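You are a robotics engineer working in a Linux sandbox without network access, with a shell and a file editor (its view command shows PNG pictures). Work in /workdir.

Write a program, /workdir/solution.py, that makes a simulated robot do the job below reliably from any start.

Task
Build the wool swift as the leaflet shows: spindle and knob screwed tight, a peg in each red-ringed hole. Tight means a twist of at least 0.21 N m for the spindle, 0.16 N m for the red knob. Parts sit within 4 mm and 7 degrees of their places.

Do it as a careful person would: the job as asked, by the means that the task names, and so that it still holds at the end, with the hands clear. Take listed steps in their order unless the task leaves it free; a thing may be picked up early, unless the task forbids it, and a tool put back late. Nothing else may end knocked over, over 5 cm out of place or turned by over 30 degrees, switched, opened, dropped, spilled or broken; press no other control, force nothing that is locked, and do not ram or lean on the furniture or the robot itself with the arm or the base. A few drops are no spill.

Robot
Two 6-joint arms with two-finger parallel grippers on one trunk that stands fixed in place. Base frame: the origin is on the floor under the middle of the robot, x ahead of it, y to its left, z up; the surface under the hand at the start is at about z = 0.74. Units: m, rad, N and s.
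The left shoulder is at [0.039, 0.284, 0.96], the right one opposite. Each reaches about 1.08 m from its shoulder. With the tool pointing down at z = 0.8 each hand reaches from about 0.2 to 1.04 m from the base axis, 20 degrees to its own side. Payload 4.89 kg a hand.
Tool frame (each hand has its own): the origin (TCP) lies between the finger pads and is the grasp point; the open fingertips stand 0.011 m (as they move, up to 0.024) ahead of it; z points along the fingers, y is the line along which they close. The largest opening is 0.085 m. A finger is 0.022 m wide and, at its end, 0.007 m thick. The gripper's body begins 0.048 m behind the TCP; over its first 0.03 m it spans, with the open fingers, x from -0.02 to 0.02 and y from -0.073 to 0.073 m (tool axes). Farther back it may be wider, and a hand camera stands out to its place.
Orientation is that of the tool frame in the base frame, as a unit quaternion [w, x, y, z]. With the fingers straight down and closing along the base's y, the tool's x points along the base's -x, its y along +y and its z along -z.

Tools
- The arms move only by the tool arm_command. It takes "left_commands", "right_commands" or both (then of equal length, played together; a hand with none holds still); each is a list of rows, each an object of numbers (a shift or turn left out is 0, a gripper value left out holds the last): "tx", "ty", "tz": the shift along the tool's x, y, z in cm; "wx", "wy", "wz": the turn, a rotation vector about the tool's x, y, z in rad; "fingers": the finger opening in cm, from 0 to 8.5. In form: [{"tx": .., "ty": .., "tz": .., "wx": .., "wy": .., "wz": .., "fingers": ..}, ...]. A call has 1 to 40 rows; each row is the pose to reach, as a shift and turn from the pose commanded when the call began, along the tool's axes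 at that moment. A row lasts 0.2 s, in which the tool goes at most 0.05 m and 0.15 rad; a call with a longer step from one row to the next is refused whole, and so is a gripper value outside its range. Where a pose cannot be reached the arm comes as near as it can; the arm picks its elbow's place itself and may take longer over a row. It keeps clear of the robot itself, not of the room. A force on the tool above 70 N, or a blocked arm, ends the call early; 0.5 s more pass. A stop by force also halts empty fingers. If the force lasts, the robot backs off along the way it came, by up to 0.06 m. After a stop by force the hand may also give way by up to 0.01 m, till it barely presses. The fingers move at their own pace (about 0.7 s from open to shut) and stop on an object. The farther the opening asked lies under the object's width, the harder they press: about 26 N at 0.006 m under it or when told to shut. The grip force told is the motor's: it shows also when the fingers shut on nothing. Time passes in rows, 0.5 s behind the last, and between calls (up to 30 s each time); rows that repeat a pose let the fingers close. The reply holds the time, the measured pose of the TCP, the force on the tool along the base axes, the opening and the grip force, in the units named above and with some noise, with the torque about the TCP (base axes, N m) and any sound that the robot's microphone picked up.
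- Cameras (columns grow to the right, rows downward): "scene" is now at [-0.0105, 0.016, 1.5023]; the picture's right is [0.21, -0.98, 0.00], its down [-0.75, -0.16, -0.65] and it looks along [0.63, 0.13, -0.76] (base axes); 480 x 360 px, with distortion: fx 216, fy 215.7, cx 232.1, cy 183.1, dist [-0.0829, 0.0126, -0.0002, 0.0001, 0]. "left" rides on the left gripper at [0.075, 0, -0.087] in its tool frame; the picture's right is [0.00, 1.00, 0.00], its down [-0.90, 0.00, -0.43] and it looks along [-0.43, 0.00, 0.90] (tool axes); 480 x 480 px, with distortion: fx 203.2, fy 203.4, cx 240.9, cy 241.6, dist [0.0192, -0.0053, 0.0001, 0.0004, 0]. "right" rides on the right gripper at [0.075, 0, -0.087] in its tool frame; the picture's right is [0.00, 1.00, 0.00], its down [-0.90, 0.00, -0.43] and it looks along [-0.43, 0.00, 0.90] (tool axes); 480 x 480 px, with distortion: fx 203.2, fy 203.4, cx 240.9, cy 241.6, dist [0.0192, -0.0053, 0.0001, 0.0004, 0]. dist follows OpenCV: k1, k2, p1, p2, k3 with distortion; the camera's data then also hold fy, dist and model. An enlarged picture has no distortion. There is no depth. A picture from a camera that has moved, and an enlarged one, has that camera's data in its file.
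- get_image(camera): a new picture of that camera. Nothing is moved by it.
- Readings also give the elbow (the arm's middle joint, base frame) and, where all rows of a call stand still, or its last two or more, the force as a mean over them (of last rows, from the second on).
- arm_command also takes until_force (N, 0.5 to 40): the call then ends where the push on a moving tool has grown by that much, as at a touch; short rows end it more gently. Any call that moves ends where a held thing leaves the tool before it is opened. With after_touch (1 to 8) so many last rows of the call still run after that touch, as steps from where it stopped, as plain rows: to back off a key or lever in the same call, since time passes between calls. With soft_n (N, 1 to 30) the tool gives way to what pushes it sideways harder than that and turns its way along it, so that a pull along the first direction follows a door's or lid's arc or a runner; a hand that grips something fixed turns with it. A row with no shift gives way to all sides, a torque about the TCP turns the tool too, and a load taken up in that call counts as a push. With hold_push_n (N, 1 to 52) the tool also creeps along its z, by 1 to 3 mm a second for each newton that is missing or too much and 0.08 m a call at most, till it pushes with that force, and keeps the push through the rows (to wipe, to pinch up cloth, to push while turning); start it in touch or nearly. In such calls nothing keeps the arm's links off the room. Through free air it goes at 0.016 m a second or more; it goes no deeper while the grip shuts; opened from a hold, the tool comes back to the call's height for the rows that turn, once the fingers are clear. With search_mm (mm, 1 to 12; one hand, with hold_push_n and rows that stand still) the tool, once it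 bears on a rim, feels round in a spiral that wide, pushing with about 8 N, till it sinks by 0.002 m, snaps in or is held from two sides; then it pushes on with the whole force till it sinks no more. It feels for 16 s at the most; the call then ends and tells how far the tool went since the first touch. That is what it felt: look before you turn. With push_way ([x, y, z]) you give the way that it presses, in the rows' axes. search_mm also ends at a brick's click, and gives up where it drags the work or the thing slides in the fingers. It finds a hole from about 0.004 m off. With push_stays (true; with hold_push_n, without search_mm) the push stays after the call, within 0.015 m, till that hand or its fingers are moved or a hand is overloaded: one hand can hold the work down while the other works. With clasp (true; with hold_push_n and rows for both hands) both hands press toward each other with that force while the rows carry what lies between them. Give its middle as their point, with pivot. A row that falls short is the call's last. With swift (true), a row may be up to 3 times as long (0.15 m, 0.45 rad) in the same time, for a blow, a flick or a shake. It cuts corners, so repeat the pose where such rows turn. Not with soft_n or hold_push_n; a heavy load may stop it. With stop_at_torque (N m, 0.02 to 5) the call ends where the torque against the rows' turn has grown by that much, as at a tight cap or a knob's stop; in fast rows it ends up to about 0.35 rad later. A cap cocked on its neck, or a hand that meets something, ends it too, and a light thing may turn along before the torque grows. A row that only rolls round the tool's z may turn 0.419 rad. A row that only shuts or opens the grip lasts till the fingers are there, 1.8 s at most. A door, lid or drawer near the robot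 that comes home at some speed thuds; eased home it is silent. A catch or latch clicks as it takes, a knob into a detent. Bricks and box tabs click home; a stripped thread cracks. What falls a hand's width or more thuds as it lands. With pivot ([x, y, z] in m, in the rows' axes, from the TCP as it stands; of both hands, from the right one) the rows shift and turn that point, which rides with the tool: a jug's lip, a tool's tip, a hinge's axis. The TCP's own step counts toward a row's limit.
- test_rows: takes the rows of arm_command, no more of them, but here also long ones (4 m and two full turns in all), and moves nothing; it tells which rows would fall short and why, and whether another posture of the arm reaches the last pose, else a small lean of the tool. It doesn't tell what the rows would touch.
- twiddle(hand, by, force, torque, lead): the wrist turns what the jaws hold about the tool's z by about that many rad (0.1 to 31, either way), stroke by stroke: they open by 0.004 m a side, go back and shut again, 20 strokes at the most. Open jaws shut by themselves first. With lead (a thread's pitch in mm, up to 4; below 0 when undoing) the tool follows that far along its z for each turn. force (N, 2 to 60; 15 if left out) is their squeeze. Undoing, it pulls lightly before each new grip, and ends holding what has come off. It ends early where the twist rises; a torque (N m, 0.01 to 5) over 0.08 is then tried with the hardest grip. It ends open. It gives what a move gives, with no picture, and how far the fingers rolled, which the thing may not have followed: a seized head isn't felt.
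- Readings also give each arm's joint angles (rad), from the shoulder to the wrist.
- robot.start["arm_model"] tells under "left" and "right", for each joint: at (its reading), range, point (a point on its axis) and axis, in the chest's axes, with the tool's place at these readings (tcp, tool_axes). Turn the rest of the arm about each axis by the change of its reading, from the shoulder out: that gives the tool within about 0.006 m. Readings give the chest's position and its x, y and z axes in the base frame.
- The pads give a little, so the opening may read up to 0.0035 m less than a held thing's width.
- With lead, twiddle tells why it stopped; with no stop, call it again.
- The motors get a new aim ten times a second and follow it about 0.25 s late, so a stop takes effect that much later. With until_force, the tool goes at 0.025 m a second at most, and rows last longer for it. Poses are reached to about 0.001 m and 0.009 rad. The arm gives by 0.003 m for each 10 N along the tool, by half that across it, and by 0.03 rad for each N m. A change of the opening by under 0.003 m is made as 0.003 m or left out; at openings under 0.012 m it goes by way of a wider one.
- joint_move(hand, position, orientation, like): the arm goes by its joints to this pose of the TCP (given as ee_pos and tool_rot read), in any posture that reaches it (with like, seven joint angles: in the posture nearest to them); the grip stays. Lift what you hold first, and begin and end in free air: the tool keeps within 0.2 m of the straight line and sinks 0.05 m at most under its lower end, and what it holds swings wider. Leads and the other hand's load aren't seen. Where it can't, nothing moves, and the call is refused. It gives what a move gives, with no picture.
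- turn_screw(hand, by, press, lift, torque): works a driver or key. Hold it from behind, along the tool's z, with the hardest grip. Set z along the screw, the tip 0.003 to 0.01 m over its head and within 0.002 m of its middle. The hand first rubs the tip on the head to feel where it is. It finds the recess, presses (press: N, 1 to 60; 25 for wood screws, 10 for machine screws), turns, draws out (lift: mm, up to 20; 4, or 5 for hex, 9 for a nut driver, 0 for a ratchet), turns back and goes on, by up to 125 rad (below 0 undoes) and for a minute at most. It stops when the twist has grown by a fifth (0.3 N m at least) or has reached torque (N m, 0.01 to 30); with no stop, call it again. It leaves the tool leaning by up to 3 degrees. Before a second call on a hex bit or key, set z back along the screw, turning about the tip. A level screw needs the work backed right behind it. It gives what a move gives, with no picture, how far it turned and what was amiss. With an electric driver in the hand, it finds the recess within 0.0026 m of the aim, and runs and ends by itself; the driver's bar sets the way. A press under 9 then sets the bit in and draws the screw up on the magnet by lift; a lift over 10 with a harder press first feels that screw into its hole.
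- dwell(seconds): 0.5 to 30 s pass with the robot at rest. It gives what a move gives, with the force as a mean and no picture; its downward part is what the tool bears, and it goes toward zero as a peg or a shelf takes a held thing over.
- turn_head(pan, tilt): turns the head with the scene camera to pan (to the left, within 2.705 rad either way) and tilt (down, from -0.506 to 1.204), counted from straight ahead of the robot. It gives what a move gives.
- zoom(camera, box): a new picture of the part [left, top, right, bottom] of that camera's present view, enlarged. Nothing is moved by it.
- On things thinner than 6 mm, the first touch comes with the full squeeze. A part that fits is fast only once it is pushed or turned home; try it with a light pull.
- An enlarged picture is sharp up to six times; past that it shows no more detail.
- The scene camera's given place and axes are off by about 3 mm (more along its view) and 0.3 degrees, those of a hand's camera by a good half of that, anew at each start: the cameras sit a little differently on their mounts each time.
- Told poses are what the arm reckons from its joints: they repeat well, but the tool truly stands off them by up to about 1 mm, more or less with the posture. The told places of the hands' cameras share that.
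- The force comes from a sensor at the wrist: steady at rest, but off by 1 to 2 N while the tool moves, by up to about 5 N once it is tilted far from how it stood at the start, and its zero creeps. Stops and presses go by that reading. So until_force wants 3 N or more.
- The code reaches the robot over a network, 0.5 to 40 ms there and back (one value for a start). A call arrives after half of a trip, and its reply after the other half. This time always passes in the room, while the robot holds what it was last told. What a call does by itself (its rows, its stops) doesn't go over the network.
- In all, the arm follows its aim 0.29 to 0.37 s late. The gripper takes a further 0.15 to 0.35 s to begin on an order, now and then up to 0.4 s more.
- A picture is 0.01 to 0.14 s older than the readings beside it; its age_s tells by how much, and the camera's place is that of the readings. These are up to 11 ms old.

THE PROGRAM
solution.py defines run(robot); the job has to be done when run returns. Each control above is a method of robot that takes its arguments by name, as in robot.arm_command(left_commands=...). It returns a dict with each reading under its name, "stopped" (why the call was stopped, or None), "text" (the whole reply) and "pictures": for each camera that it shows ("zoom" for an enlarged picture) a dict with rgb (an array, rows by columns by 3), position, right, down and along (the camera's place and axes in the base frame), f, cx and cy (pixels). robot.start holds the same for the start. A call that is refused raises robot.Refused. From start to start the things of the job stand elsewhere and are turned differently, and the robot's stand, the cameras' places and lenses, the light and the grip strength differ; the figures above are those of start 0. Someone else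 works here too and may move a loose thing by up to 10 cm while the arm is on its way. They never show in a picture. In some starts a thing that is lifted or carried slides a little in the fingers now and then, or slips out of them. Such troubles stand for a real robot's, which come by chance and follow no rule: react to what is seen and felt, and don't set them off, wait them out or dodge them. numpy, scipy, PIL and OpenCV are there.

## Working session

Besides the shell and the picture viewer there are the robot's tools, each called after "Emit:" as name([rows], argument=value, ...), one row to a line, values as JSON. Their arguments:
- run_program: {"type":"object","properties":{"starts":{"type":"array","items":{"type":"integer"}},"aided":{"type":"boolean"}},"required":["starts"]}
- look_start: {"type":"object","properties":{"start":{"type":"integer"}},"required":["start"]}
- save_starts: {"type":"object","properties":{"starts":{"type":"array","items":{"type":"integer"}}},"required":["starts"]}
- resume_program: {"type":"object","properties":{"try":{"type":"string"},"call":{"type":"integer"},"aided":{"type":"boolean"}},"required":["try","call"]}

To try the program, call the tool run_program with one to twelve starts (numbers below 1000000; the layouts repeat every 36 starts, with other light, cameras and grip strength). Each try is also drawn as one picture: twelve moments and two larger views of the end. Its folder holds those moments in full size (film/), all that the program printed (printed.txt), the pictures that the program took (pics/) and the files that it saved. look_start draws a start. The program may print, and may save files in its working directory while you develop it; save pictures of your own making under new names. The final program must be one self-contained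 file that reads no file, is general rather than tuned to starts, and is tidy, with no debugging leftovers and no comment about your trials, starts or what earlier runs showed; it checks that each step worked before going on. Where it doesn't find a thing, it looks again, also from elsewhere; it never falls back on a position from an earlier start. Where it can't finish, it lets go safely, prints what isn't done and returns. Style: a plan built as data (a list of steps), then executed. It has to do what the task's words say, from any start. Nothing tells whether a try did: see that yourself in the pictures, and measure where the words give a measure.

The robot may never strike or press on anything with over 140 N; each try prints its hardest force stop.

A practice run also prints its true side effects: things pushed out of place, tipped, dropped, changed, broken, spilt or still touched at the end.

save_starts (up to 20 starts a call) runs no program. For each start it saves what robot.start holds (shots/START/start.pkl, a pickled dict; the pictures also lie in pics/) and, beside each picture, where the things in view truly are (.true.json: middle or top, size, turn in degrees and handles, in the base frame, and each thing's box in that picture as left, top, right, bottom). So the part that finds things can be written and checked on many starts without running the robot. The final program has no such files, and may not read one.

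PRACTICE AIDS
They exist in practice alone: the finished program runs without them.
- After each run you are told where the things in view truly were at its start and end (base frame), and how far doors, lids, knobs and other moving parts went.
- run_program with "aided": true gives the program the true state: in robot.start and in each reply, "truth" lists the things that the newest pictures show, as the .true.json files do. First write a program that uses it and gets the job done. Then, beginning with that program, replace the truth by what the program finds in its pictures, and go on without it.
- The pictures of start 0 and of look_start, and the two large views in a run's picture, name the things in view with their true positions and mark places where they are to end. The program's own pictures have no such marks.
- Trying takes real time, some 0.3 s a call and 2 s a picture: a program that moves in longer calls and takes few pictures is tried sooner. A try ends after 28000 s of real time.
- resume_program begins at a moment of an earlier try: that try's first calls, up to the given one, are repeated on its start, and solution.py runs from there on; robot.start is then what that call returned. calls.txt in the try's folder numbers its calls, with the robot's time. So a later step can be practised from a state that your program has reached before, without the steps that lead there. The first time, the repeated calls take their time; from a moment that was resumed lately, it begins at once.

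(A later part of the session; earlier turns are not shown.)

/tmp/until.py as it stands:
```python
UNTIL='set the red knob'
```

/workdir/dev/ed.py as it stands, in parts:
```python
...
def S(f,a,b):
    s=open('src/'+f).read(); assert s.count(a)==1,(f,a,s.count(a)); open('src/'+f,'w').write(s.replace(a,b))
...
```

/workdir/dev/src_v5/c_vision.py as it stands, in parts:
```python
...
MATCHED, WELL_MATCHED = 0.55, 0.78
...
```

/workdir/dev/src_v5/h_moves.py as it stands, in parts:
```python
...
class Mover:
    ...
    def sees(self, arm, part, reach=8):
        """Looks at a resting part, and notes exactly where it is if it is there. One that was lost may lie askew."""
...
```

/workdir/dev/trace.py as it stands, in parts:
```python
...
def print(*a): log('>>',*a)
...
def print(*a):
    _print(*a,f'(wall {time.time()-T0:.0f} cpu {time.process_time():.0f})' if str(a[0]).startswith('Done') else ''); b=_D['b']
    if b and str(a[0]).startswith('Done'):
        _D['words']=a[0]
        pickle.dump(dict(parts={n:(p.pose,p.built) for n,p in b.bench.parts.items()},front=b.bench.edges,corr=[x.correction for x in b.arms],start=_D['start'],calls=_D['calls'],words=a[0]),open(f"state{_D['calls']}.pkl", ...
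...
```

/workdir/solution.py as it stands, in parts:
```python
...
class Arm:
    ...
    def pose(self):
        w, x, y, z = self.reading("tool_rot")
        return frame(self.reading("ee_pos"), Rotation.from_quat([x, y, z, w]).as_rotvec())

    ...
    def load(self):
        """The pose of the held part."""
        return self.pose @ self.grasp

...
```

```bash
cd /workdir && grep -n "LEAFLET\|leaflet" src/b_models.py; grep -n -A14 "def leaflet" src/b_models.py; echo 'UNTIL="stand the spindle"' > /tmp/until.py; bash dev/mk.sh /tmp/until.py; tail -3 solution.py
```

```text
111:def leaflet_shape():
246:LEAFLET = Kind(leaflet_shape(), WHITE, spots([5], range(-200, 201, 25), [7]), [resting(0)], period=2 * np.pi)
111:def leaflet_shape():
112-    """A card that leans back along +x. The origin is the middle of its lower edge."""
113-    slope = np.array([0.58, 0, 0.815])
114-    shape = Shape([Solid(frame(slope * 163 * MM + X * 3 * MM, swing(Z, slope)), np.array([2, 210, 163]) * MM),
115-                   block((25, 190), (-210, 210), (0, 25))])
116-    shape.line((0, -210, 2), (0, 210, 2))
117-    for y in (-210, 210):
118-        shape.line((0, y, 2), slope * 80 + (0, y, 2), step=3)
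119-    return shape
120-
121-
122-def tip_reach(opening):
123-    """How far the fingertips stand ahead of the TCP."""
124-    return float(np.interp(opening / MM, (20, 36, 45, 60, 70, 85), (24, 22.9, 21.7, 18.8, 16, 10.8))) * MM
125-
def _(g,s,*a):
    r=g(s,*a); log('  swing (roll)',r[0].side,dg(r[2])); return r
UNTIL="stand the spindle"
```

Emit:
run_program(starts=[232], aided=true)

```text
start 232: the program ran to its end; ended at 263 s after 101 calls; force stops 0; side effects: none; picture: runs/067_start232/film.png
truly, at the start (base frame, m): lower foot middle [0.85, 0.0, 0.753], turned -85.0 degrees; upper foot middle [0.516, 0.034, 0.753], turned 6.0 degrees; wooden spacer middle [0.714, -0.315, 0.775], turned -79.0 degrees; bearing ring middle [0.673, -0.26, 0.768], turned -79.0 degrees; dark arm middle [0.686, 0.355, 0.749], turned 11.0 degrees; pale arm middle [0.727, 0.52, 0.749], turned -2.0 degrees; brass collar middle [0.636, -0.33, 0.768], turned -79.0 degrees; peg middle [0.88, -0.221, 0.798], turned -79.0 degrees; peg middle [0.891, -0.28, 0.798], turned -79.0 degrees; peg middle [0.826, -0.231, 0.798], turned -79.0 degrees; peg middle [0.837, -0.29, 0.798], turned -79.0 degrees; spindle middle [0.927, -0.099, 0.753], turned -127.0 degrees; red knob middle [0.779, -0.306, 0.776], turned -79.0 degrees; parts board middle [0.753, -0.275, 0.752], turned -79.0 degrees
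truly, at the end (base frame, m): lower foot middle [0.528, 0.11, 0.753], turned 0.0 degrees; upper foot middle [0.527, 0.109, 0.753], turned 90.0 degrees; wooden spacer middle [0.714, -0.315, 0.775], turned -79.0 degrees; bearing ring middle [0.673, -0.26, 0.768], turned -79.0 degrees; dark arm middle [0.686, 0.355, 0.749], turned 11.0 degrees; pale arm middle [0.727, 0.52, 0.749], turned -2.0 degrees; peg middle [0.88, -0.221, 0.798], turned -79.0 degrees; peg middle [0.891, -0.28, 0.798], turned -79.0 degrees; peg middle [0.826, -0.231, 0.798], turned -79.0 degrees; peg middle [0.837, -0.29, 0.798], turned -79.0 degrees; spindle middle [0.528, 0.11, 0.805], turned -175.0 degrees; red knob middle [0.779, -0.306, 0.776], turned -79.0 degrees
0 troubles; [101 263s] >> Done: stand the spindle in the feet. (wall 201 cpu 37)
```

```bash
cd /workdir && cat src/*.py > solution.py; grep -n -A60 "upper foot across" runs/067_start232/log.txt | cut -c1-200 | head -70; sed -n 84,112p runs/066_start232/calls.txt | tr '\n' ';'
```

```text
29:[69 182s] >> Done: lay the upper foot across it. (wall 141 cpu 29)
30-[69 182s]   plan spindle r w32/48 lean46 yaw-128 [ 0.942 -0.082  0.757] 
31-[73 197s]   MOVED spindle (10.3 -6.2 0.0) (-6.3)
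32-[73 197s]   track ov026 spindle OK 0.72/146 (10.3 -6.2 0.1) (-6.3) err(1.4 -0.9 -0.5) tilt100 
33-[73 197s]   plan spindle r w32/48 lean46 yaw-134 [ 0.953 -0.088  0.757] 
34-[75 202s]   feel r 4 hit (0.1 0.6 3.9) F [-2  1  1]
35-[76 204s] >> Looking for the spindle. 
36-[82 216s]   spot spindle p27-30 5s [ 0.953 -0.089  0.757] err(1.5 -1.5 -0.5) tilt100; [ 0.953 -0.089  0.757] err(1.5 -1.5 -0.5) tilt100; 
37-[82 216s]   plan spindle r w32/48 lean46 yaw-134 [ 0.953 -0.089  0.757] 
38-[86 234s]   track ov031 spindle NO 0.71/151 (-0.2 0.7 0.0) (0.5) err(1.5 -1.5 -0.5) tilt100 colour 1.00
39-[86 234s]   loose spindle True 0.70 tilt 99 err(1.4 -0.9 -0.8) tilt100
40-[86 234s]   plan spindle r w32/48 lean46 yaw-134 [ 0.953 -0.088  0.756] 
41-[88 238s]   feel r 4 free (-0.4 -0.0 1.3) F [-3  2  4]
42-[89 238s]   track ov032 spindle OK 0.80/126 (-0.2 0.1 0.2) (-0.2) err(1.1 -0.8 -0.8) tilt100 
43-[90 240s]   shut r (31.6) 43.7
44-[94 251s]   grasp ov033 spindle 0.77/101 0.75/100 (1.8 -0.1 0.0) (-0.1 0.1 0.1) err(0.4 -0.5 -0.8) tilt1
45-[94 251s]   track ov033 upper foot OK 0.83/215 (-2.0 -1.6 -0.6) (0.5) err(-0.0 -0.4 0.0) yaw0.4 
46-[97 256s]   settle 3 (-0.5 0.3 -0.5) (-0.2 -0.0 0.2)
47-[98 259s]   feel r 4 hit (-0.0 0.1 2.2) F [-3  1  1]
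48-[101 263s]   track ov034 upper foot OK 0.88/146 (0.4 0.1 -0.6) (-0.3) err(1.4 -0.3 0.0) yaw0.1 
49-[101 263s]   track ov034 spindle OK 0.93/130 (0.1 0.5 -0.9) (0.0) err(0.7 -0.9 0.5) 
50-[101 263s] >> Done: stand the spindle in the feet. (wall 201 cpu 37)
84 233.6 s arm_command;85 238.1 s arm_command;86 238.1 s zoom;87 240.5 s arm_command;88 243.1 s arm_command;89 244.8 s arm_command;90 254.1 s arm_command;91 260.8 s arm_command;92 260.8 s zoom;93 271.0 s arm_command;94 271.1 s zoom;95 279.8 s arm_command;96 279.8 s zoom;97 286.5 s arm_command;98 289.2 s arm_command;99 289.3 s zoom;100 289.3 s zoom;101 292.7 s arm_command;102 292.8 s zoom;103 292.8 s zoom;104 296.8 s arm_command;105 301.8 s arm_command;106 301.8 s zoom;107 301.9 s zoom;108 305.3 s arm_command;109 305.3 s zoom;110 305.4 s zoom;111 323.0 s arm_command;112 326.6 s arm_command;
```

```bash
cd /workdir && cat > /tmp/e.py <<'EOF'
exec(open('/workdir/dev/ed.py').read())
S('c_vision.py','MATCHED, WELL_MATCHED = 0.55, 0.78','GLIMPSED, MATCHED, WELL_MATCHED = 0.4, 0.55, 0.78')
S('h_moves.py','def sees(self, arm, part, reach=8):','def sees(self, arm, part, reach=8, enough=MATCHED):')
S('h_moves.py','enough = 0.7 if kind.is_round and not kind.has_tip else MATCHED','enough = 0.7 if kind.is_round and not kind.has_tip else enough')
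S('i_builder.py','not self.sees(arm, part, 4):','not self.sees(arm, part, 4, GLIMPSED):')
S('i_builder.py','feet[0].pose[:3, 3], enough=0.4):','feet[0].pose[:3, 3], enough=GLIMPSED):')
EOF
python3 /tmp/e.py; cat src/*.py > solution.py; diff dev/solution_v7.py solution.py; python3 dev/lint.py | grep -v "unused local"; awk 'length>120' solution.py
```

```text
455c455
< MATCHED, WELL_MATCHED = 0.55, 0.78
---
> GLIMPSED, MATCHED, WELL_MATCHED = 0.4, 0.55, 0.78
1755c1755
<     def sees(self, arm, part, reach=8):
---
>     def sees(self, arm, part, reach=8, enough=MATCHED):
1759c1759
<         enough = 0.7 if kind.is_round and not kind.has_tip else MATCHED
---
>         enough = 0.7 if kind.is_round and not kind.has_tip else enough
1892c1892
<         if blocked or not self.sees(arm, part, 4):
---
>         if blocked or not self.sees(arm, part, 4, GLIMPSED):
2020c2020
<         if not self.track(self.close_up(arm, feet[0].pose[:3, 3], 0.11), feet, feet[0].pose[:3, 3], enough=0.4):
---
>         if not self.track(self.close_up(arm, feet[0].pose[:3, 3], 0.11), feet, feet[0].pose[:3, 3], enough=GLIMPSED):
unknown attributes ['Refused', 'start', 'x']
long lines 0 of 2244
```

Emit:
run_program(starts=[239,240,241,242,243,244,245,246,247,248,249,250])

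```text
start 239: the program ran to its end; ended at 1096 s after 337 calls; force stops 0; side effects: none; picture: runs/068_start239/film.png
truly, at the start (base frame, m): lower foot middle [0.883, 0.15, 0.753], turned 68.0 degrees; upper foot middle [0.695, -0.02, 0.753], turned 93.0 degrees; wooden spacer middle [0.633, -0.293, 0.775], turned -107.0 degrees; bearing ring middle [0.621, -0.225, 0.768], turned -107.0 degrees; dark arm middle [0.753, 0.397, 0.749], turned -5.0 degrees; pale arm middle [0.778, 0.546, 0.749], turned 173.0 degrees; brass collar middle [0.556, -0.271, 0.768], turned -107.0 degrees; peg middle [0.823, -0.285, 0.798], turned -107.0 degrees; peg middle [0.806, -0.343, 0.798], turned -107.0 degrees; peg middle [0.77, -0.269, 0.798], turned -107.0 degrees; peg middle [0.753, -0.327, 0.798], turned -107.0 degrees; spindle middle [0.871, -0.081, 0.753], turned -177.0 degrees; red knob middle [0.694, -0.315, 0.776], turned -107.0 degrees; parts board middle [0.685, -0.275, 0.752], turned -107.0 degrees
truly, at the end (base frame, m): lower foot middle [0.58, 0.031, 0.753], turned -92.0 degrees; upper foot middle [0.58, 0.031, 0.753], turned 178.0 degrees; wooden spacer middle [0.58, 0.031, 0.791], turned -89.0 degrees; bearing ring middle [0.581, 0.031, 0.806], turned -99.0 degrees; dark arm middle [0.58, 0.031, 0.82], turned -47.0 degrees; pale arm middle [0.58, 0.03, 0.82], turned -137.0 degrees; brass collar middle [0.58, 0.031, 0.833], turned -76.0 degrees; peg middle [0.471, -0.072, 0.863], turned -93.0 degrees; peg middle [0.689, 0.133, 0.864], turned -74.0 degrees; peg middle [0.478, 0.14, 0.863], turned -78.0 degrees; peg middle [0.683, -0.079, 0.863], turned -92.0 degrees; spindle middle [0.58, 0.031, 0.798], turned -179.0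 degrees; red knob middle [0.58, 0.031, 0.852], turned -90.0 degrees
Done: find the parts.
Done: make room for the swift.
Done: lay the lower foot, notch up.
Done: check the cameras.
Done: lay the upper foot across it.
Done: stand the spindle in the feet.
Done: screw the spindle tight.
Done: slide on the wooden spacer.
Done: slide on the bearing ring.
Done: slide on the dark arm, notch up.
Done: lay the pale arm across it.
Done: slide on the brass collar.
Done: set the red knob on the spindle.
Done: keep the arms off the feet's ends.
Done: screw the knob tight.
Done: set the arms between the feet.
Done: put in peg 1.
Done: put in peg 2.
Done: put in peg 3.
Done: put in peg 4.
Done: check the arms' angle.
Done: move the hands clear.

start 240: the program ran to its end; ended at 1110 s after 338 calls; force stops 0; side effects: none; picture: runs/068_start240/film.png
truly, at the start (base frame, m): lower foot middle [0.814, 0.308, 0.753], turned -102.0 degrees; upper foot middle [0.604, 0.143, 0.753], turned 38.0 degrees; wooden spacer middle [0.623, -0.195, 0.775], turned -97.0 degrees; bearing ring middle [0.601, -0.13, 0.768], turned -97.0 degrees; dark arm middle [0.738, 0.534, 0.749], turned 0.0 degrees; pale arm middle [0.703, 0.61, 0.749], turned 7.0 degrees; brass collar middle [0.543, -0.185, 0.768], turned -97.0 degrees; peg middle [0.809, -0.156, 0.798], turned -97.0 degrees; peg middle [0.801, -0.216, 0.798], turned -97.0 degrees; peg middle [0.755, -0.149, 0.798], turned -97.0 degrees; peg middle [0.747, -0.209, 0.798], turned -97.0 degrees; spindle middle [0.834, 0.036, 0.753], turned 97.0 degrees; red knob middle [0.687, -0.206, 0.776], turned -97.0 degrees; parts board middle [0.671, -0.169, 0.752], turned -97.0 degrees
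truly, at the end (base frame, m): lower foot middle [0.464, 0.154, 0.753], turned -135.0 degrees; upper foot middle [0.464, 0.154, 0.753], turned -45.0 degrees; wooden spacer middle [0.464, 0.154, 0.791], turned -85.0 degrees; bearing ring middle [0.464, 0.153, 0.806], turned -96.0 degrees; dark arm middle [0.464, 0.154, 0.82], turned -90.0 degrees; pale arm middle [0.463, 0.154, 0.82], turned 0.0 degrees; brass collar middle [0.464, 0.154, 0.833], turned -58.0 degrees; peg middle [0.613, 0.155, 0.863], turned -75.0 degrees; peg middle [0.313, 0.153, 0.863], turned -60.0 degrees; peg middle [0.463, 0.004, 0.863], turned -76.0 degrees; peg middle [0.464, 0.304, 0.863], turned -46.0 degrees; spindle middle [0.464, 0.154, 0.798], turned 151.0 degrees; red knob middle [0.464, 0.154, 0.852], turned -105.0 degrees; lavender basket middle [0.62, -0.745, 0.775], turned -90.0 degrees; sieve plate middle [0.56, -0.83, 0.752], turned -90.0 degrees; onion dome middle [0.715, -0.745, 0.775], turned -90.0 degrees
Done: find the parts.
Done: make room for the swift.
Done: lay the lower foot, notch up.
Done: check the cameras.
Done: lay the upper foot across it.
Done: stand the spindle in the feet.
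Done: screw the spindle tight.
Done: slide on the wooden spacer.
Done: slide on the bearing ring.
Done: slide on the dark arm, notch up.
Done: lay the pale arm across it.
Done: slide on the brass collar.
Done: set the red knob on the spindle.
Done: keep the arms off the feet's ends.
Done: screw the knob tight.
Done: set the arms between the feet.
Done: put in peg 1.
Done: put in peg 2.
Done: put in peg 3.
Done: put in peg 4.
Done: check the arms' angle.
Done: move the hands clear.

start 241: the program ran to its end; ended at 1048 s after 338 calls; force stops 0; side effects: none; picture: runs/068_start241/film.png
truly, at the start (base frame, m): lower foot middle [0.754, 0.216, 0.753], turned 175.0 degrees; upper foot middle [0.731, 0.001, 0.753], turned -88.0 degrees; wooden spacer middle [0.585, -0.289, 0.775], turned -95.0 degrees; bearing ring middle [0.56, -0.224, 0.768], turned -95.0 degrees; dark arm middle [0.759, 0.391, 0.749], turned -4.0 degrees; pale arm middle [0.694, 0.497, 0.749], turned -8.0 degrees; brass collar middle [0.505, -0.281, 0.768], turned -95.0 degrees; peg middle [0.769, -0.243, 0.798], turned -95.0 degrees; peg middle [0.764, -0.303, 0.798], turned -95.0 degrees; peg middle [0.715, -0.238, 0.798], turned -95.0 degrees; peg middle [0.709, -0.298, 0.798], turned -95.0 degrees; spindle middle [0.839, 0.073, 0.753], turned -152.0 degrees; red knob middle [0.649, -0.297, 0.776], turned -95.0 degrees; parts board middle [0.632, -0.261, 0.752], turned -95.0 degrees
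truly, at the end (base frame, m): lower foot middle [0.523, 0.054, 0.753], turned 180.0 degrees; upper foot middle [0.523, 0.054, 0.753], turned 90.0 degrees; wooden spacer middle [0.523, 0.054, 0.791], turned -92.0 degrees; bearing ring middle [0.523, 0.054, 0.806], turned -87.0 degrees; dark arm middle [0.523, 0.053, 0.82], turned 46.0 degrees; pale arm middle [0.523, 0.054, 0.82], turned -44.0 degrees; brass collar middle [0.523, 0.054, 0.833], turned -57.0 degrees; peg middle [0.415, 0.158, 0.863], turned -59.0 degrees; peg middle [0.63, -0.051, 0.863], turned -74.0 degrees; peg middle [0.628, 0.161, 0.863], turned -75.0 degrees; peg middle [0.418, -0.053, 0.863], turned -59.0 degrees; spindle middle [0.523, 0.054, 0.798], turned 118.0 degrees; red knob middle [0.523, 0.054, 0.852], turned -95.0 degrees; lavender basket middle [0.62, -0.845, 0.775], turned -90.0 degrees
Done: find the parts.
Done: make room for the swift.
Done: lay the lower foot, notch up.
Done: check the cameras.
Done: lay the upper foot across it.
Done: stand the spindle in the feet.
Done: screw the spindle tight.
Done: slide on the wooden spacer.
Done: slide on the bearing ring.
Done: slide on the dark arm, notch up.
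Done: lay the pale arm across it.
Done: slide on the brass collar.
Done: set the red knob on the spindle.
Done: keep the arms off the feet's ends.
Done: screw the knob tight.
Done: set the arms between the feet.
Done: put in peg 1.
Done: put in peg 2.
Done: put in peg 3.
Done: put in peg 4.
Done: check the arms' angle.
Done: move the hands clear.

start 242: the program ran to its end; ended at 1118 s after 348 calls; force stops 0; side effects: none; picture: runs/068_start242/film.png
truly, at the start (base frame, m): lower foot middle [0.822, 0.385, 0.753], turned 12.0 degrees; upper foot middle [0.752, 0.198, 0.753], turned -161.0 degrees; wooden spacer middle [0.751, -0.12, 0.775], turned -92.0 degrees; bearing ring middle [0.723, -0.057, 0.768], turned -92.0 degrees; dark arm middle [0.811, 0.549, 0.749], turned 3.0 degrees; pale arm middle [0.814, 0.678, 0.749], turned 13.0 degrees; brass collar middle [0.671, -0.118, 0.768], turned -92.0 degrees; peg middle [0.932, -0.063, 0.798], turned -92.0 degrees; peg middle [0.931, -0.123, 0.798], turned -92.0 degrees; peg middle [0.877, -0.062, 0.798], turned -92.0 degrees; peg middle [0.876, -0.122, 0.798], turned -92.0 degrees; spindle middle [1.01, 0.256, 0.753], turned -148.0 degrees; red knob middle [0.816, -0.125, 0.776], turned -92.0 degrees; parts board middle [0.797, -0.09, 0.752], turned -92.0 degrees
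truly, at the end (base frame, m): lower foot middle [0.514, 0.111, 0.753], turned -47.0 degrees; upper foot middle [0.514, 0.111, 0.753], turned -136.0 degrees; wooden spacer middle [0.514, 0.111, 0.791], turned -90.0 degrees; bearing ring middle [0.514, 0.111, 0.806], turned -120.0 degrees; dark arm middle [0.514, 0.111, 0.82], turned -1.0 degrees; pale arm middle [0.514, 0.111, 0.82], turned -91.0 degrees; brass collar middle [0.514, 0.111, 0.833], turned -61.0 degrees; peg middle [0.511, -0.039, 0.863], turned -72.0 degrees; peg middle [0.517, 0.261, 0.863], turned -61.0 degrees; peg middle [0.364, 0.113, 0.863], turned -60.0 degrees; peg middle [0.664, 0.108, 0.863], turned -69.0 degrees; spindle middle [0.514, 0.111, 0.798], turned 106.0 degrees; red knob middle [0.514, 0.111, 0.852], turned -98.0 degrees; sieve plate middle [0.66, -0.78, 0.752], turned -90.0 degrees; lavender basket middle [0.72, -0.695, 0.775], turned -90.0 degrees
Done: find the parts.
Done: make room for the swift.
Done: lay the lower foot, notch up.
Done: check the cameras.
Trouble: the upper foot is not seen where it was expected.
Looking for the upper foot.
Done: lay the upper foot across it.
Done: stand the spindle in the feet.
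Done: screw the spindle tight.
Done: slide on the wooden spacer.
Done: slide on the bearing ring.
Done: slide on the dark arm, notch up.
Done: lay the pale arm across it.
Done: slide on the brass collar.
Done: set the red knob on the spindle.
Done: keep the arms off the feet's ends.
Done: screw the knob tight.
Done: set the arms between the feet.
Done: put in peg 1.
Done: put in peg 2.
Done: put in peg 3.
Done: put in peg 4.
Done: check the arms' angle.
Done: move the hands clear.

start 243: the program ran to its end; ended at 1130 s after 380 calls; force stops 0; side effects: none; picture: runs/068_start243/film.png
truly, at the start (base frame, m): lower foot middle [0.948, 0.263, 0.753], turned -35.0 degrees; upper foot middle [0.933, 0.015, 0.753], turned -96.0 degrees; wooden spacer middle [0.775, -0.267, 0.775], turned -89.0 degrees; bearing ring middle [0.744, -0.206, 0.768], turned -89.0 degrees; dark arm middle [0.648, 0.222, 0.749], turned 125.0 degrees; pale arm middle [0.731, 0.555, 0.749], turned -29.0 degrees; brass collar middle [0.695, -0.269, 0.768], turned -89.0 degrees; peg middle [0.954, -0.201, 0.798], turned -89.0 degrees; peg middle [0.955, -0.261, 0.798], turned -89.0 degrees; peg middle [0.899, -0.202, 0.798], turned -89.0 degrees; peg middle [0.9, -0.262, 0.798], turned -89.0 degrees; spindle middle [0.695, -0.359, 0.753], turned 57.0 degrees; red knob middle [0.84, -0.269, 0.776], turned -89.0 degrees; parts board middle [0.819, -0.234, 0.752], turned -89.0 degrees
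truly, at the end (base frame, m): lower foot middle [0.531, 0.047, 0.753], turned 178.0 degrees; upper foot middle [0.531, 0.047, 0.753], turned -91.0 degrees; wooden spacer middle [0.53, 0.048, 0.791], turned -114.0 degrees; bearing ring middle [0.531, 0.047, 0.806], turned -83.0 degrees; dark arm middle [0.531, 0.047, 0.82], turned -136.0 degrees; pale arm middle [0.531, 0.048, 0.82], turned -46.0 degrees; brass collar middle [0.531, 0.048, 0.833], turned -61.0 degrees; peg middle [0.635, -0.06, 0.864], turned -76.0 degrees; peg middle [0.426, 0.156, 0.863], turned -60.0 degrees; peg middle [0.422, -0.056, 0.863], turned -76.0 degrees; peg middle [0.639, 0.151, 0.863], turned -46.0 degrees; spindle middle [0.531, 0.047, 0.798], turned 153.0 degrees; red knob middle [0.531, 0.047, 0.852], turned -114.0 degrees
Done: find the parts.
Done: make room for the swift.
Done: lay the lower foot, notch up.
Done: check the cameras.
Done: lay the upper foot across it.
Done: stand the spindle in the feet.
Done: screw the spindle tight.
Done: slide on the wooden spacer.
Done: slide on the bearing ring.
Done: slide on the dark arm, notch up.
Done: lay the pale arm across it.
Done: slide on the brass collar.
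Done: set the red knob on the spindle.
Done: keep the arms off the feet's ends.
Done: screw the knob tight.
Done: set the arms between the feet.
Done: put in peg 1.
Done: put in peg 2.
Done: put in peg 3.
Done: put in peg 4.
Done: check the arms' angle.
Done: move the hands clear.

start 244: the program ran to its end; ended at 1106 s after 361 calls; force stops 0; side effects: none; picture: runs/068_start244/film.png
truly, at the start (base frame, m): lower foot middle [0.69, 0.291, 0.753], turned -171.0 degrees; upper foot middle [0.871, 0.088, 0.753], turned -124.0 degrees; wooden spacer middle [0.718, -0.232, 0.775], turned -97.0 degrees; bearing ring middle [0.696, -0.167, 0.768], turned -97.0 degrees; dark arm middle [0.821, 0.389, 0.749], turned 6.0 degrees; pale arm middle [0.886, 0.581, 0.749], turned 18.0 degrees; brass collar middle [0.639, -0.222, 0.768], turned -97.0 degrees; peg middle [0.904, -0.194, 0.798], turned -97.0 degrees; peg middle [0.897, -0.253, 0.798], turned -97.0 degrees; peg middle [0.85, -0.187, 0.798], turned -97.0 degrees; peg middle [0.842, -0.246, 0.798], turned -97.0 degrees; spindle middle [0.665, 0.047, 0.753], turned -68.0 degrees; red knob middle [0.782, -0.243, 0.776], turned -97.0 degrees; parts board middle [0.767, -0.206, 0.752], turned -97.0 degrees
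truly, at the end (base frame, m): lower foot middle [0.543, 0.073, 0.753], turned -136.0 degrees; upper foot middle [0.543, 0.073, 0.753], turned -45.0 degrees; dark arm middle [0.543, 0.073, 0.82], turned -90.0 degrees; pale arm middle [0.543, 0.073, 0.82], turned 0.0 degrees; brass collar middle [0.543, 0.073, 0.833], turned -58.0 degrees; peg middle [0.693, 0.074, 0.863], turned -88.0 degrees; peg middle [0.393, 0.072, 0.863], turned -74.0 degrees; peg middle [0.543, -0.077, 0.863], turned -90.0 degrees; peg middle [0.543, 0.223, 0.863], turned -59.0 degrees; spindle middle [0.543, 0.073, 0.798], turned -167.0 degrees; red knob middle [0.543, 0.073, 0.852], turned -121.0 degrees
Done: find the parts.
Done: make room for the swift.
Done: lay the lower foot, notch up.
Done: check the cameras.
Done: lay the upper foot across it.
Done: stand the spindle in the feet.
Done: screw the spindle tight.
Done: slide on the wooden spacer.
Done: slide on the bearing ring.
Done: slide on the dark arm, notch up.
Done: lay the pale arm across it.
Done: slide on the brass collar.
Done: set the red knob on the spindle.
Done: keep the arms off the feet's ends.
Done: screw the knob tight.
Done: set the arms between the feet.
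Done: put in peg 1.
Done: put in peg 2.
Done: put in peg 3.
Done: put in peg 4.
Done: check the arms' angle.
Done: move the hands clear.

start 245: the program ran to its end; ended at 1112 s after 363 calls; force stops 0; side effects: none; picture: runs/068_start245/film.png
truly, at the start (base frame, m): lower foot middle [0.518, 0.225, 0.753], turned -159.0 degrees; upper foot middle [0.613, 0.077, 0.753], turned -163.0 degrees; wooden spacer middle [0.682, -0.194, 0.775], turned -85.0 degrees; bearing ring middle [0.647, -0.135, 0.768], turned -85.0 degrees; dark arm middle [0.79, 0.4, 0.749], turned 178.0 degrees; pale arm middle [0.738, 0.656, 0.749], turned 57.0 degrees; brass collar middle [0.603, -0.201, 0.768], turned -85.0 degrees; peg middle [0.856, -0.117, 0.798], turned -85.0 degrees; peg middle [0.861, -0.177, 0.798], turned -85.0 degrees; peg middle [0.802, -0.122, 0.798], turned -85.0 degrees; peg middle [0.807, -0.182, 0.798], turned -85.0 degrees; spindle middle [0.491, -0.185, 0.753], turned 43.0 degrees; red knob middle [0.747, -0.192, 0.776], turned -85.0 degrees; parts board middle [0.724, -0.159, 0.752], turned -85.0 degrees; onion dome middle [0.715, -0.745, 0.775], turned -90.0 degrees
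truly, at the end (base frame, m): lower foot middle [0.503, 0.149, 0.753], turned -166.0 degrees; upper foot middle [0.503, 0.149, 0.753], turned 105.0 degrees; wooden spacer middle [0.503, 0.149, 0.791], turned -100.0 degrees; bearing ring middle [0.503, 0.149, 0.806], turned -93.0 degrees; dark arm middle [0.503, 0.149, 0.82], turned -121.0 degrees; pale arm middle [0.503, 0.149, 0.82], turned -30.0 degrees; brass collar middle [0.503, 0.149, 0.833], turned -48.0 degrees; peg middle [0.633, 0.073, 0.863], turned -76.0 degrees; peg middle [0.374, 0.225, 0.863], turned -46.0 degrees; peg middle [0.427, 0.02, 0.863], turned -61.0 degrees; peg middle [0.58, 0.278, 0.863], turned -45.0 degrees; spindle middle [0.503, 0.149, 0.798], turned -176.0 degrees; red knob middle [0.503, 0.149, 0.852], turned -102.0 degrees; lavender basket middle [0.62, -0.745, 0.775], turned -90.0 degrees; sieve plate middle [0.56, -0.83, 0.752], turned -90.0 degrees; onion dome middle [0.715, -0.745, 0.775], turned -90.0 degrees
Done: find the parts.
Done: make room for the swift.
Done: lay the lower foot, notch up.
Done: check the cameras.
Done: lay the upper foot across it.
Done: stand the spindle in the feet.
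Done: screw the spindle tight.
Done: slide on the wooden spacer.
Done: slide on the bearing ring.
Done: slide on the dark arm, notch up.
Done: lay the pale arm across it.
Done: slide on the brass collar.
Done: set the red knob on the spindle.
Done: keep the arms off the feet's ends.
Done: screw the knob tight.
Done: set the arms between the feet.
Done: put in peg 1.
Done: put in peg 2.
Done: put in peg 3.
Done: put in peg 4.
Done: check the arms' angle.
Done: move the hands clear.

start 246: the program ran to its end; ended at 1088 s after 352 calls; force stops 0; side effects: none; picture: runs/068_start246/film.png
truly, at the start (base frame, m): lower foot middle [0.827, -0.041, 0.753], turned 41.0 degrees; upper foot middle [0.599, 0.088, 0.753], turned -55.0 degrees; wooden spacer middle [0.716, -0.296, 0.775], turned -89.0 degrees; bearing ring middle [0.685, -0.235, 0.768], turned -89.0 degrees; dark arm middle [0.656, 0.294, 0.749], turned -178.0 degrees; pale arm middle [0.764, 0.516, 0.749], turned -34.0 degrees; brass collar middle [0.636, -0.298, 0.768], turned -89.0 degrees; peg middle [0.895, -0.231, 0.798], turned -89.0 degrees; peg middle [0.896, -0.291, 0.798], turned -89.0 degrees; peg middle [0.84, -0.232, 0.798], turned -89.0 degrees; peg middle [0.841, -0.292, 0.798], turned -89.0 degrees; spindle middle [0.528, -0.335, 0.753], turned -129.0 degrees; red knob middle [0.781, -0.298, 0.776], turned -89.0 degrees; parts board middle [0.761, -0.263, 0.752], turned -89.0 degrees
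truly, at the end (base frame, m): lower foot middle [0.521, 0.012, 0.753], turned 120.0 degrees; upper foot middle [0.521, 0.013, 0.753], turned 30.0 degrees; wooden spacer middle [0.521, 0.012, 0.791], turned -71.0 degrees; bearing ring middle [0.521, 0.012, 0.806], turned -80.0 degrees; dark arm middle [0.521, 0.012, 0.82], turned 164.0 degrees; pale arm middle [0.521, 0.012, 0.82], turned -106.0 degrees; brass collar middle [0.521, 0.012, 0.833], turned -43.0 degrees; peg middle [0.562, 0.156, 0.863], turned -61.0 degrees; peg middle [0.479, -0.132, 0.863], turned -76.0 degrees; peg middle [0.665, -0.029, 0.863], turned -75.0 degrees; peg middle [0.376, 0.053, 0.863], turned -45.0 degrees; spindle middle [0.521, 0.012, 0.798], turned -159.0 degrees; red knob middle [0.521, 0.012, 0.852], turned -71.0 degrees
Done: find the parts.
Done: make room for the swift.
Done: lay the lower foot, notch up.
Done: check the cameras.
Done: lay the upper foot across it.
Done: stand the spindle in the feet.
Done: screw the spindle tight.
Done: slide on the wooden spacer.
Done: slide on the bearing ring.
Done: slide on the dark arm, notch up.
Done: lay the pale arm across it.
Looking for the collar.
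Done: slide on the brass collar.
Done: set the red knob on the spindle.
Done: keep the arms off the feet's ends.
Done: screw the knob tight.
Done: set the arms between the feet.
Done: put in peg 1.
Done: put in peg 2.
Done: put in peg 3.
Done: put in peg 4.
Done: check the arms' angle.
Done: move the hands clear.

start 247: the program ran to its end; ended at 1146 s after 348 calls; force stops 0; side effects: none; picture: runs/068_start247/film.png
truly, at the start (base frame, m): lower foot middle [0.839, 0.238, 0.753], turned -152.0 degrees; upper foot middle [0.821, 0.067, 0.753], turned 9.0 degrees; wooden spacer middle [0.737, -0.138, 0.775], turned -82.0 degrees; bearing ring middle [0.699, -0.081, 0.768], turned -82.0 degrees; dark arm middle [0.765, 0.386, 0.749], turned 176.0 degrees; pale arm middle [0.873, 0.652, 0.749], turned -135.0 degrees; brass collar middle [0.658, -0.149, 0.768], turned -82.0 degrees; peg middle [0.907, -0.052, 0.798], turned -82.0 degrees; peg middle [0.915, -0.111, 0.798], turned -82.0 degrees; peg middle [0.853, -0.059, 0.798], turned -82.0 degrees; peg middle [0.861, -0.119, 0.798], turned -82.0 degrees; spindle middle [0.85, -0.261, 0.753], turned 27.0 degrees; red knob middle [0.802, -0.132, 0.776], turned -82.0 degrees; parts board middle [0.778, -0.1, 0.752], turned -82.0 degrees
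truly, at the end (base frame, m): lower foot middle [0.546, 0.109, 0.753], turned -136.0 degrees; upper foot middle [0.546, 0.109, 0.753], turned -45.0 degrees; bearing ring middle [0.546, 0.109, 0.806], turned -106.0 degrees; dark arm middle [0.546, 0.109, 0.82], turned 90.0 degrees; pale arm middle [0.546, 0.109, 0.82], turned 1.0 degrees; brass collar middle [0.546, 0.109, 0.833], turned -45.0 degrees; peg middle [0.696, 0.111, 0.863], turned -74.0 degrees; peg middle [0.396, 0.108, 0.863], turned -44.0 degrees; peg middle [0.547, -0.041, 0.863], turned -90.0 degrees; peg middle [0.546, 0.259, 0.863], turned -31.0 degrees; red knob middle [0.546, 0.109, 0.852], turned -98.0 degrees
Done: find the parts.
Done: make room for the swift.
Done: lay the lower foot, notch up.
Done: check the cameras.
Done: lay the upper foot across it.
Done: stand the spindle in the feet.
Done: screw the spindle tight.
Done: slide on the wooden spacer.
Done: slide on the bearing ring.
Done: slide on the dark arm, notch up.
Done: lay the pale arm across it.
Done: slide on the brass collar.
Done: set the red knob on the spindle.
Done: keep the arms off the feet's ends.
Done: screw the knob tight.
Done: set the arms between the feet.
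Done: put in peg 1.
Done: put in peg 2.
Done: put in peg 3.
Done: put in peg 4.
Done: check the arms' angle.
Done: move the hands clear.

start 248: the program ran to its end; ended at 1205 s after 412 calls; force stops 0; side effects: none; picture: runs/068_start248/film.png
truly, at the start (base frame, m): lower foot middle [0.793, 0.294, 0.753], turned 177.0 degrees; upper foot middle [0.866, 0.039, 0.753], turned 0.0 degrees; wooden spacer middle [0.741, -0.112, 0.775], turned -88.0 degrees; bearing ring middle [0.709, -0.052, 0.768], turned -88.0 degrees; dark arm middle [0.867, 0.491, 0.749], turned -6.0 degrees; pale arm middle [0.885, 0.606, 0.749], turned 6.0 degrees; brass collar middle [0.661, -0.116, 0.768], turned -88.0 degrees; peg middle [0.919, -0.044, 0.798], turned -88.0 degrees; peg middle [0.921, -0.104, 0.798], turned -88.0 degrees; peg middle [0.864, -0.046, 0.798], turned -88.0 degrees; peg middle [0.866, -0.106, 0.798], turned -88.0 degrees; spindle middle [0.912, 0.125, 0.753], turned -135.0 degrees; red knob middle [0.806, -0.113, 0.776], turned -88.0 degrees; parts board middle [0.785, -0.079, 0.752], turned -88.0 degrees
truly, at the end (base frame, m): lower foot middle [0.549, 0.149, 0.753], turned -135.0 degrees; upper foot middle [0.549, 0.149, 0.753], turned 135.0 degrees; wooden spacer middle [0.549, 0.149, 0.791], turned -99.0 degrees; bearing ring middle [0.549, 0.149, 0.806], turned -93.0 degrees; dark arm middle [0.549, 0.149, 0.82], turned -90.0 degrees; pale arm middle [0.549, 0.149, 0.82], turned -180.0 degrees; brass collar middle [0.549, 0.149, 0.833], turned -73.0 degrees; peg middle [0.399, 0.149, 0.863], turned -60.0 degrees; peg middle [0.699, 0.149, 0.863], turned -75.0 degrees; peg middle [0.549, 0.299, 0.863], turned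 -60.0 degrees; peg middle [0.549, -0.001, 0.863], turned -60.0 degrees; spindle middle [0.549, 0.149, 0.798], turned 115.0 degrees; red knob middle [0.549, 0.149, 0.852], turned -54.0 degrees
Done: find the parts.
Done: make room for the swift.
Done: lay the lower foot, notch up.
Done: check the cameras.
Done: lay the upper foot across it.
Done: stand the spindle in the feet.
Done: screw the spindle tight.
Done: slide on the wooden spacer.
Done: slide on the bearing ring.
Trouble: the left arm was stopped on its way: stopped in row 7 (left hand): the held thing left the tool; the commanded pose is now the measured one.
Looking for the dark arm.
Trouble: the left arm was stopped on its way: stopped in row 8 (left hand): the held thing left the tool; the commanded pose is now the measured one.
Looking for the dark arm.
Done: slide on the dark arm, notch up.
Done: lay the pale arm across it.
Done: slide on the brass collar.
Done: set the red knob on the spindle.
Done: keep the arms off the feet's ends.
Done: screw the knob tight.
Done: set the arms between the feet.
Done: put in peg 1.
Done: put in peg 2.
Done: put in peg 3.
Done: put in peg 4.
Done: check the arms' angle.
Done: move the hands clear.

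start 249: the program ran to its end; ended at 1076 s after 341 calls; force stops 0; side effects: none; picture: runs/068_start249/film.png
truly, at the start (base frame, m): lower foot middle [0.724, 0.481, 0.753], turned -9.0 degrees; upper foot middle [0.73, 0.033, 0.753], turned -11.0 degrees; wooden spacer middle [0.683, -0.139, 0.775], turned -93.0 degrees; bearing ring middle [0.656, -0.075, 0.768], turned -93.0 degrees; dark arm middle [0.835, 0.56, 0.749], turned 0.0 degrees; pale arm middle [0.707, 0.654, 0.749], turned 9.0 degrees; brass collar middle [0.603, -0.134, 0.768], turned -93.0 degrees; peg middle [0.866, -0.088, 0.798], turned -93.0 degrees; peg middle [0.862, -0.148, 0.798], turned -93.0 degrees; peg middle [0.811, -0.085, 0.798], turned -93.0 degrees; peg middle [0.807, -0.145, 0.798], turned -93.0 degrees; spindle middle [0.87, 0.247, 0.753], turned 67.0 degrees; red knob middle [0.747, -0.146, 0.776], turned -93.0 degrees; parts board middle [0.729, -0.11, 0.752], turned -93.0 degrees
truly, at the end (base frame, m): lower foot middle [0.513, 0.134, 0.753], turned 43.0 degrees; upper foot middle [0.513, 0.134, 0.753], turned -47.0 degrees; wooden spacer middle [0.513, 0.134, 0.791], turned -88.0 degrees; bearing ring middle [0.513, 0.134, 0.806], turned -103.0 degrees; dark arm middle [0.513, 0.133, 0.82], turned -92.0 degrees; pale arm middle [0.513, 0.134, 0.82], turned -2.0 degrees; brass collar middle [0.513, 0.134, 0.833], turned -62.0 degrees; peg middle [0.363, 0.139, 0.863], turned -61.0 degrees; peg middle [0.663, 0.128, 0.863], turned -76.0 degrees; peg middle [0.518, 0.283, 0.863], turned -62.0 degrees; peg middle [0.507, -0.017, 0.863], turned -62.0 degrees; spindle middle [0.513, 0.134, 0.798], turned 150.0 degrees; red knob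 middle [0.513, 0.134, 0.852], turned -73.0 degrees; sieve plate middle [0.66, -0.78, 0.752], turned -90.0 degrees; lavender basket middle [0.72, -0.695, 0.775], turned -90.0 degrees
Done: find the parts.
Done: make room for the swift.
Done: lay the lower foot, notch up.
Done: check the cameras.
Done: lay the upper foot across it.
Done: stand the spindle in the feet.
Done: screw the spindle tight.
Done: slide on the wooden spacer.
Done: slide on the bearing ring.
Done: slide on the dark arm, notch up.
Done: lay the pale arm across it.
Done: slide on the brass collar.
Done: set the red knob on the spindle.
Done: keep the arms off the feet's ends.
Done: screw the knob tight.
Done: set the arms between the feet.
Done: put in peg 1.
Done: put in peg 2.
Done: put in peg 3.
Done: put in peg 4.
Done: check the arms' angle.
Done: move the hands clear.

start 250: the program ran to its end; ended at 1942 s after 617 calls; force stops 0; side effects: none; picture: runs/068_start250/film.png
truly, at the start (base frame, m): lower foot middle [0.7, 0.212, 0.753], turned 69.0 degrees; upper foot middle [0.905, 0.3, 0.753], turned -125.0 degrees; wooden spacer middle [0.664, -0.095, 0.775], turned -90.0 degrees; bearing ring middle [0.634, -0.034, 0.768], turned -90.0 degrees; dark arm middle [0.768, 0.523, 0.749], turned 2.0 degrees; pale arm middle [0.765, 0.638, 0.749], turned 6.0 degrees; brass collar middle [0.584, -0.096, 0.768], turned -90.0 degrees; peg middle [0.844, -0.032, 0.798], turned -90.0 degrees; peg middle [0.844, -0.092, 0.798], turned -90.0 degrees; peg middle [0.789, -0.033, 0.798], turned -90.0 degrees; peg middle [0.789, -0.093, 0.798], turned -90.0 degrees; spindle middle [0.885, 0.1, 0.753], turned 93.0 degrees; red knob middle [0.729, -0.098, 0.776],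 turned -90.0 degrees; parts board middle [0.709, -0.063, 0.752], turned -90.0 degrees
truly, at the end (base frame, m): lower foot middle [0.504, 0.168, 0.753], turned 29.0 degrees; upper foot middle [0.504, 0.169, 0.753], turned 119.0 degrees; wooden spacer middle [0.504, 0.169, 0.791], turned -85.0 degrees; bearing ring middle [0.504, 0.168, 0.806], turned -121.0 degrees; dark arm middle [0.504, 0.168, 0.82], turned 73.0 degrees; pale arm middle [0.504, 0.168, 0.82], turned -17.0 degrees; brass collar middle [0.504, 0.168, 0.833], turned -74.0 degrees; peg middle [0.722, 0.025, 0.762], turned -158.0 degrees; peg middle [0.361, 0.212, 0.863], turned -44.0 degrees; peg middle [0.46, 0.025, 0.863], turned -95.0 degrees; peg middle [0.648, 0.124, 0.863], turned -141.0 degrees; spindle middle [0.504, 0.168, 0.798], turned 154.0 degrees; red knob middle [0.504, 0.168, 0.852], turned -107.0 degrees; sieve plate middle [0.61, -0.78, 0.752], turned -90.0 degrees; lavender basket middle [0.67, -0.695, 0.775], turned -90.0 degrees; spirit burner middle [0.615, -0.865, 0.762], turned -90.0 degrees
Done: find the parts.
Done: make room for the swift.
Done: lay the lower foot, notch up.
Done: check the cameras.
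Done: lay the upper foot across it.
Done: stand the spindle in the feet.
Done: screw the spindle tight.
Done: slide on the wooden spacer.
Done: slide on the bearing ring.
Done: slide on the dark arm, notch up.
Done: lay the pale arm across it.
Done: slide on the brass collar.
Done: set the red knob on the spindle.
Done: keep the arms off the feet's ends.
Done: screw the knob tight.
Done: set the arms between the feet.
Done: put in peg 1.
Done: put in peg 2.
Done: put in peg 3.
Trouble: the right arm was stopped on its way: stopped in row 12 (right hand): the held thing left the tool; the commanded pose is now the measured one.
Trouble: the peg 4 does not sit in its place.
Looking for the peg 4.
Trouble: the peg 4 is not seen where it was expected.
Trouble: the peg 4 is not seen where it was expected.
Trouble: the peg 4 is not seen where it was expected.
Trouble: the peg 4 is not seen where it was expected.
Trouble: the peg 4 is not seen where it was expected.
Trouble: the peg 4 is not seen where it was expected.
Trouble: the peg 4 is not seen where it was expected.
Trouble: the peg 4 is not seen where it was expected.
Trouble: the peg 4 is not seen where it was expected.
Trouble: the peg 4 was not found.
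Looking for the peg 4.
Trouble: the peg 4 is not seen where it was expected.
Trouble: the peg 4 is not seen where it was expected.
Trouble: the peg 4 is not seen where it was expected.
Trouble: the peg 4 is not seen where it was expected.
Trouble: the peg 4 is not seen where it was expected.
Trouble: the peg 4 is not seen where it was expected.
Trouble: the peg 4 is not seen where it was expected.
Trouble: the peg 4 is not seen where it was expected.
Trouble: the peg 4 is not seen where it was expected.
Trouble: the peg 4 is not seen where it was expected.
Trouble: the peg 4 is not seen where it was expected.
Trouble: the peg 4 was not found.
Trouble: the peg 4 does not sit in its place.
Looking for the peg 4.
Trouble: the peg 4 is not seen where it was expected.
Trouble: the peg 4 is not seen where it was expected.
Trouble: the peg 4 is not seen where it was expected.
Trouble: the peg 4 is not seen where it was expected.
Trouble: the peg 4 is not seen where it was expected.
Done: put in peg 4.
Done: check the arms' angle.
Done: move the hands clear.
```

View /workdir/runs/068_start250/film.png

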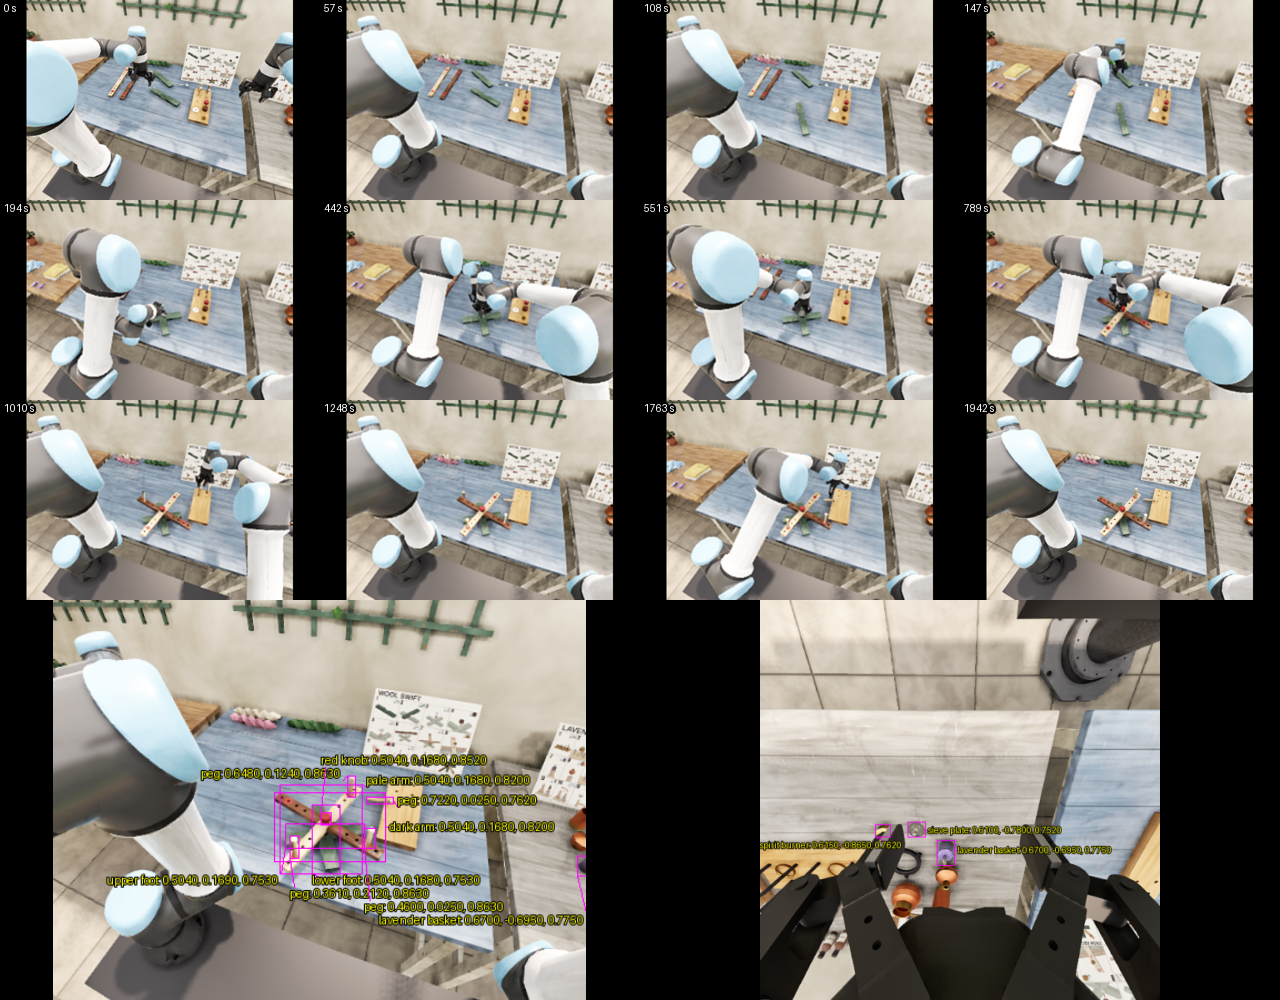

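```bash
cd /workdir && cp solution.py dev/solution_v8.py && cat src/*.py | diff - solution.py && python3 - <<'EOF'
import json,glob
fs=sorted(glob.glob('/workdir/runs/068_start250/pics/*_zoom.json'),key=lambda f:int(f.split('/')[-1].split('_')[0]))
print(len(fs))
out=[]
for f in fs:
    n=int(f.split('/')[-1].split('_')[0])
    if n<400: continue
    d=json.load(open(f)); out.append(f"{n}:{d['position'][0]:.2f},{d['position'][1]:.2f},{d['position'][2]:.2f}")
print(' '.join(out))
EOF
```

```text
186
402:0.43,-0.15,1.15 403:0.43,-0.15,1.15 405:0.71,-0.15,1.13 406:0.71,-0.15,1.13 411:0.77,-0.01,0.95 415:0.62,-0.38,1.15 416:0.62,-0.38,1.15 418:0.70,-0.05,1.12 419:0.70,-0.05,1.12 421:0.43,0.10,1.15 422:0.43,0.10,1.15 426:0.66,0.20,1.13 427:0.66,0.20,1.13 429:0.62,0.72,1.15 430:0.62,0.72,1.15 434:0.62,0.13,1.02 436:0.39,0.18,0.99 438:0.78,-0.04,0.96 444:0.71,-0.05,0.92 446:0.43,0.19,1.01 456:0.43,0.19,1.01 461:0.42,0.17,1.14 462:0.42,0.17,1.14 464:0.46,0.24,1.15 465:0.46,0.24,1.15 467:0.43,0.19,1.01 469:0.57,0.12,1.14 470:0.57,0.12,1.14 472:0.60,0.20,1.15 473:0.60,0.20,1.15 478:0.73,0.06,0.94 481:0.73,0.03,0.93 484:0.80,-0.06,0.98 487:0.83,0.04,0.95 489:0.43,0.50,1.15 490:0.43,0.50,1.15 492:0.71,0.50,1.13 493:0.71,0.50,1.13 496:0.43,-0.15,1.15 497:0.43,-0.15,1.15 499:0.71,-0.15,1.13 500:0.71,-0.15,1.13 505:0.57,0.24,1.05 510:0.73,-0.01,0.96 514:0.51,0.22,1.02 517:0.62,-0.37,1.15 518:0.62,-0.37,1.15 520:0.70,-0.05,1.12 521:0.70,-0.05,1.12 523:0.43,0.10,1.15 524:0.43,0.10,1.15 527:0.66,0.20,1.13 528:0.66,0.20,1.13 530:0.62,0.72,1.15 531:0.62,0.72,1.15 536:0.48,0.19,0.99 539:0.47,0.21,1.02 541:0.73,0.09,0.93 545:0.74,-0.00,0.93 547:0.45,0.12,1.01 558:0.43,0.19,1.01 564:0.42,0.17,1.14 565:0.42,0.17,1.14 567:0.46,0.24,1.15 568:0.46,0.24,1.15 570:0.44,0.19,1.01 572:0.58,0.15,0.98 574:0.57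,0.12,1.14 575:0.57,0.12,1.14 577:0.60,0.20,1.15 578:0.60,0.20,1.15 581:0.73,0.03,0.93 585:0.73,0.04,0.93 588:0.74,-0.02,0.89 591:0.71,-0.05,0.92 593:0.43,0.50,1.15 594:0.43,0.50,1.15 596:0.71,0.50,1.13 597:0.71,0.50,1.13 600:0.43,-0.15,1.15 601:0.43,-0.15,1.15 603:0.71,-0.15,1.13 604:0.71,-0.15,1.13 608:0.47,0.33,0.90 611:0.42,0.40,0.90 615:0.42,0.40,0.85 620:0.52,0.35,0.88 625:0.48,0.42,0.93 628:0.48,0.42,0.88 632:0.52,0.16,0.94 663:0.52,0.16,0.95 665:0.43,0.19,1.01
```

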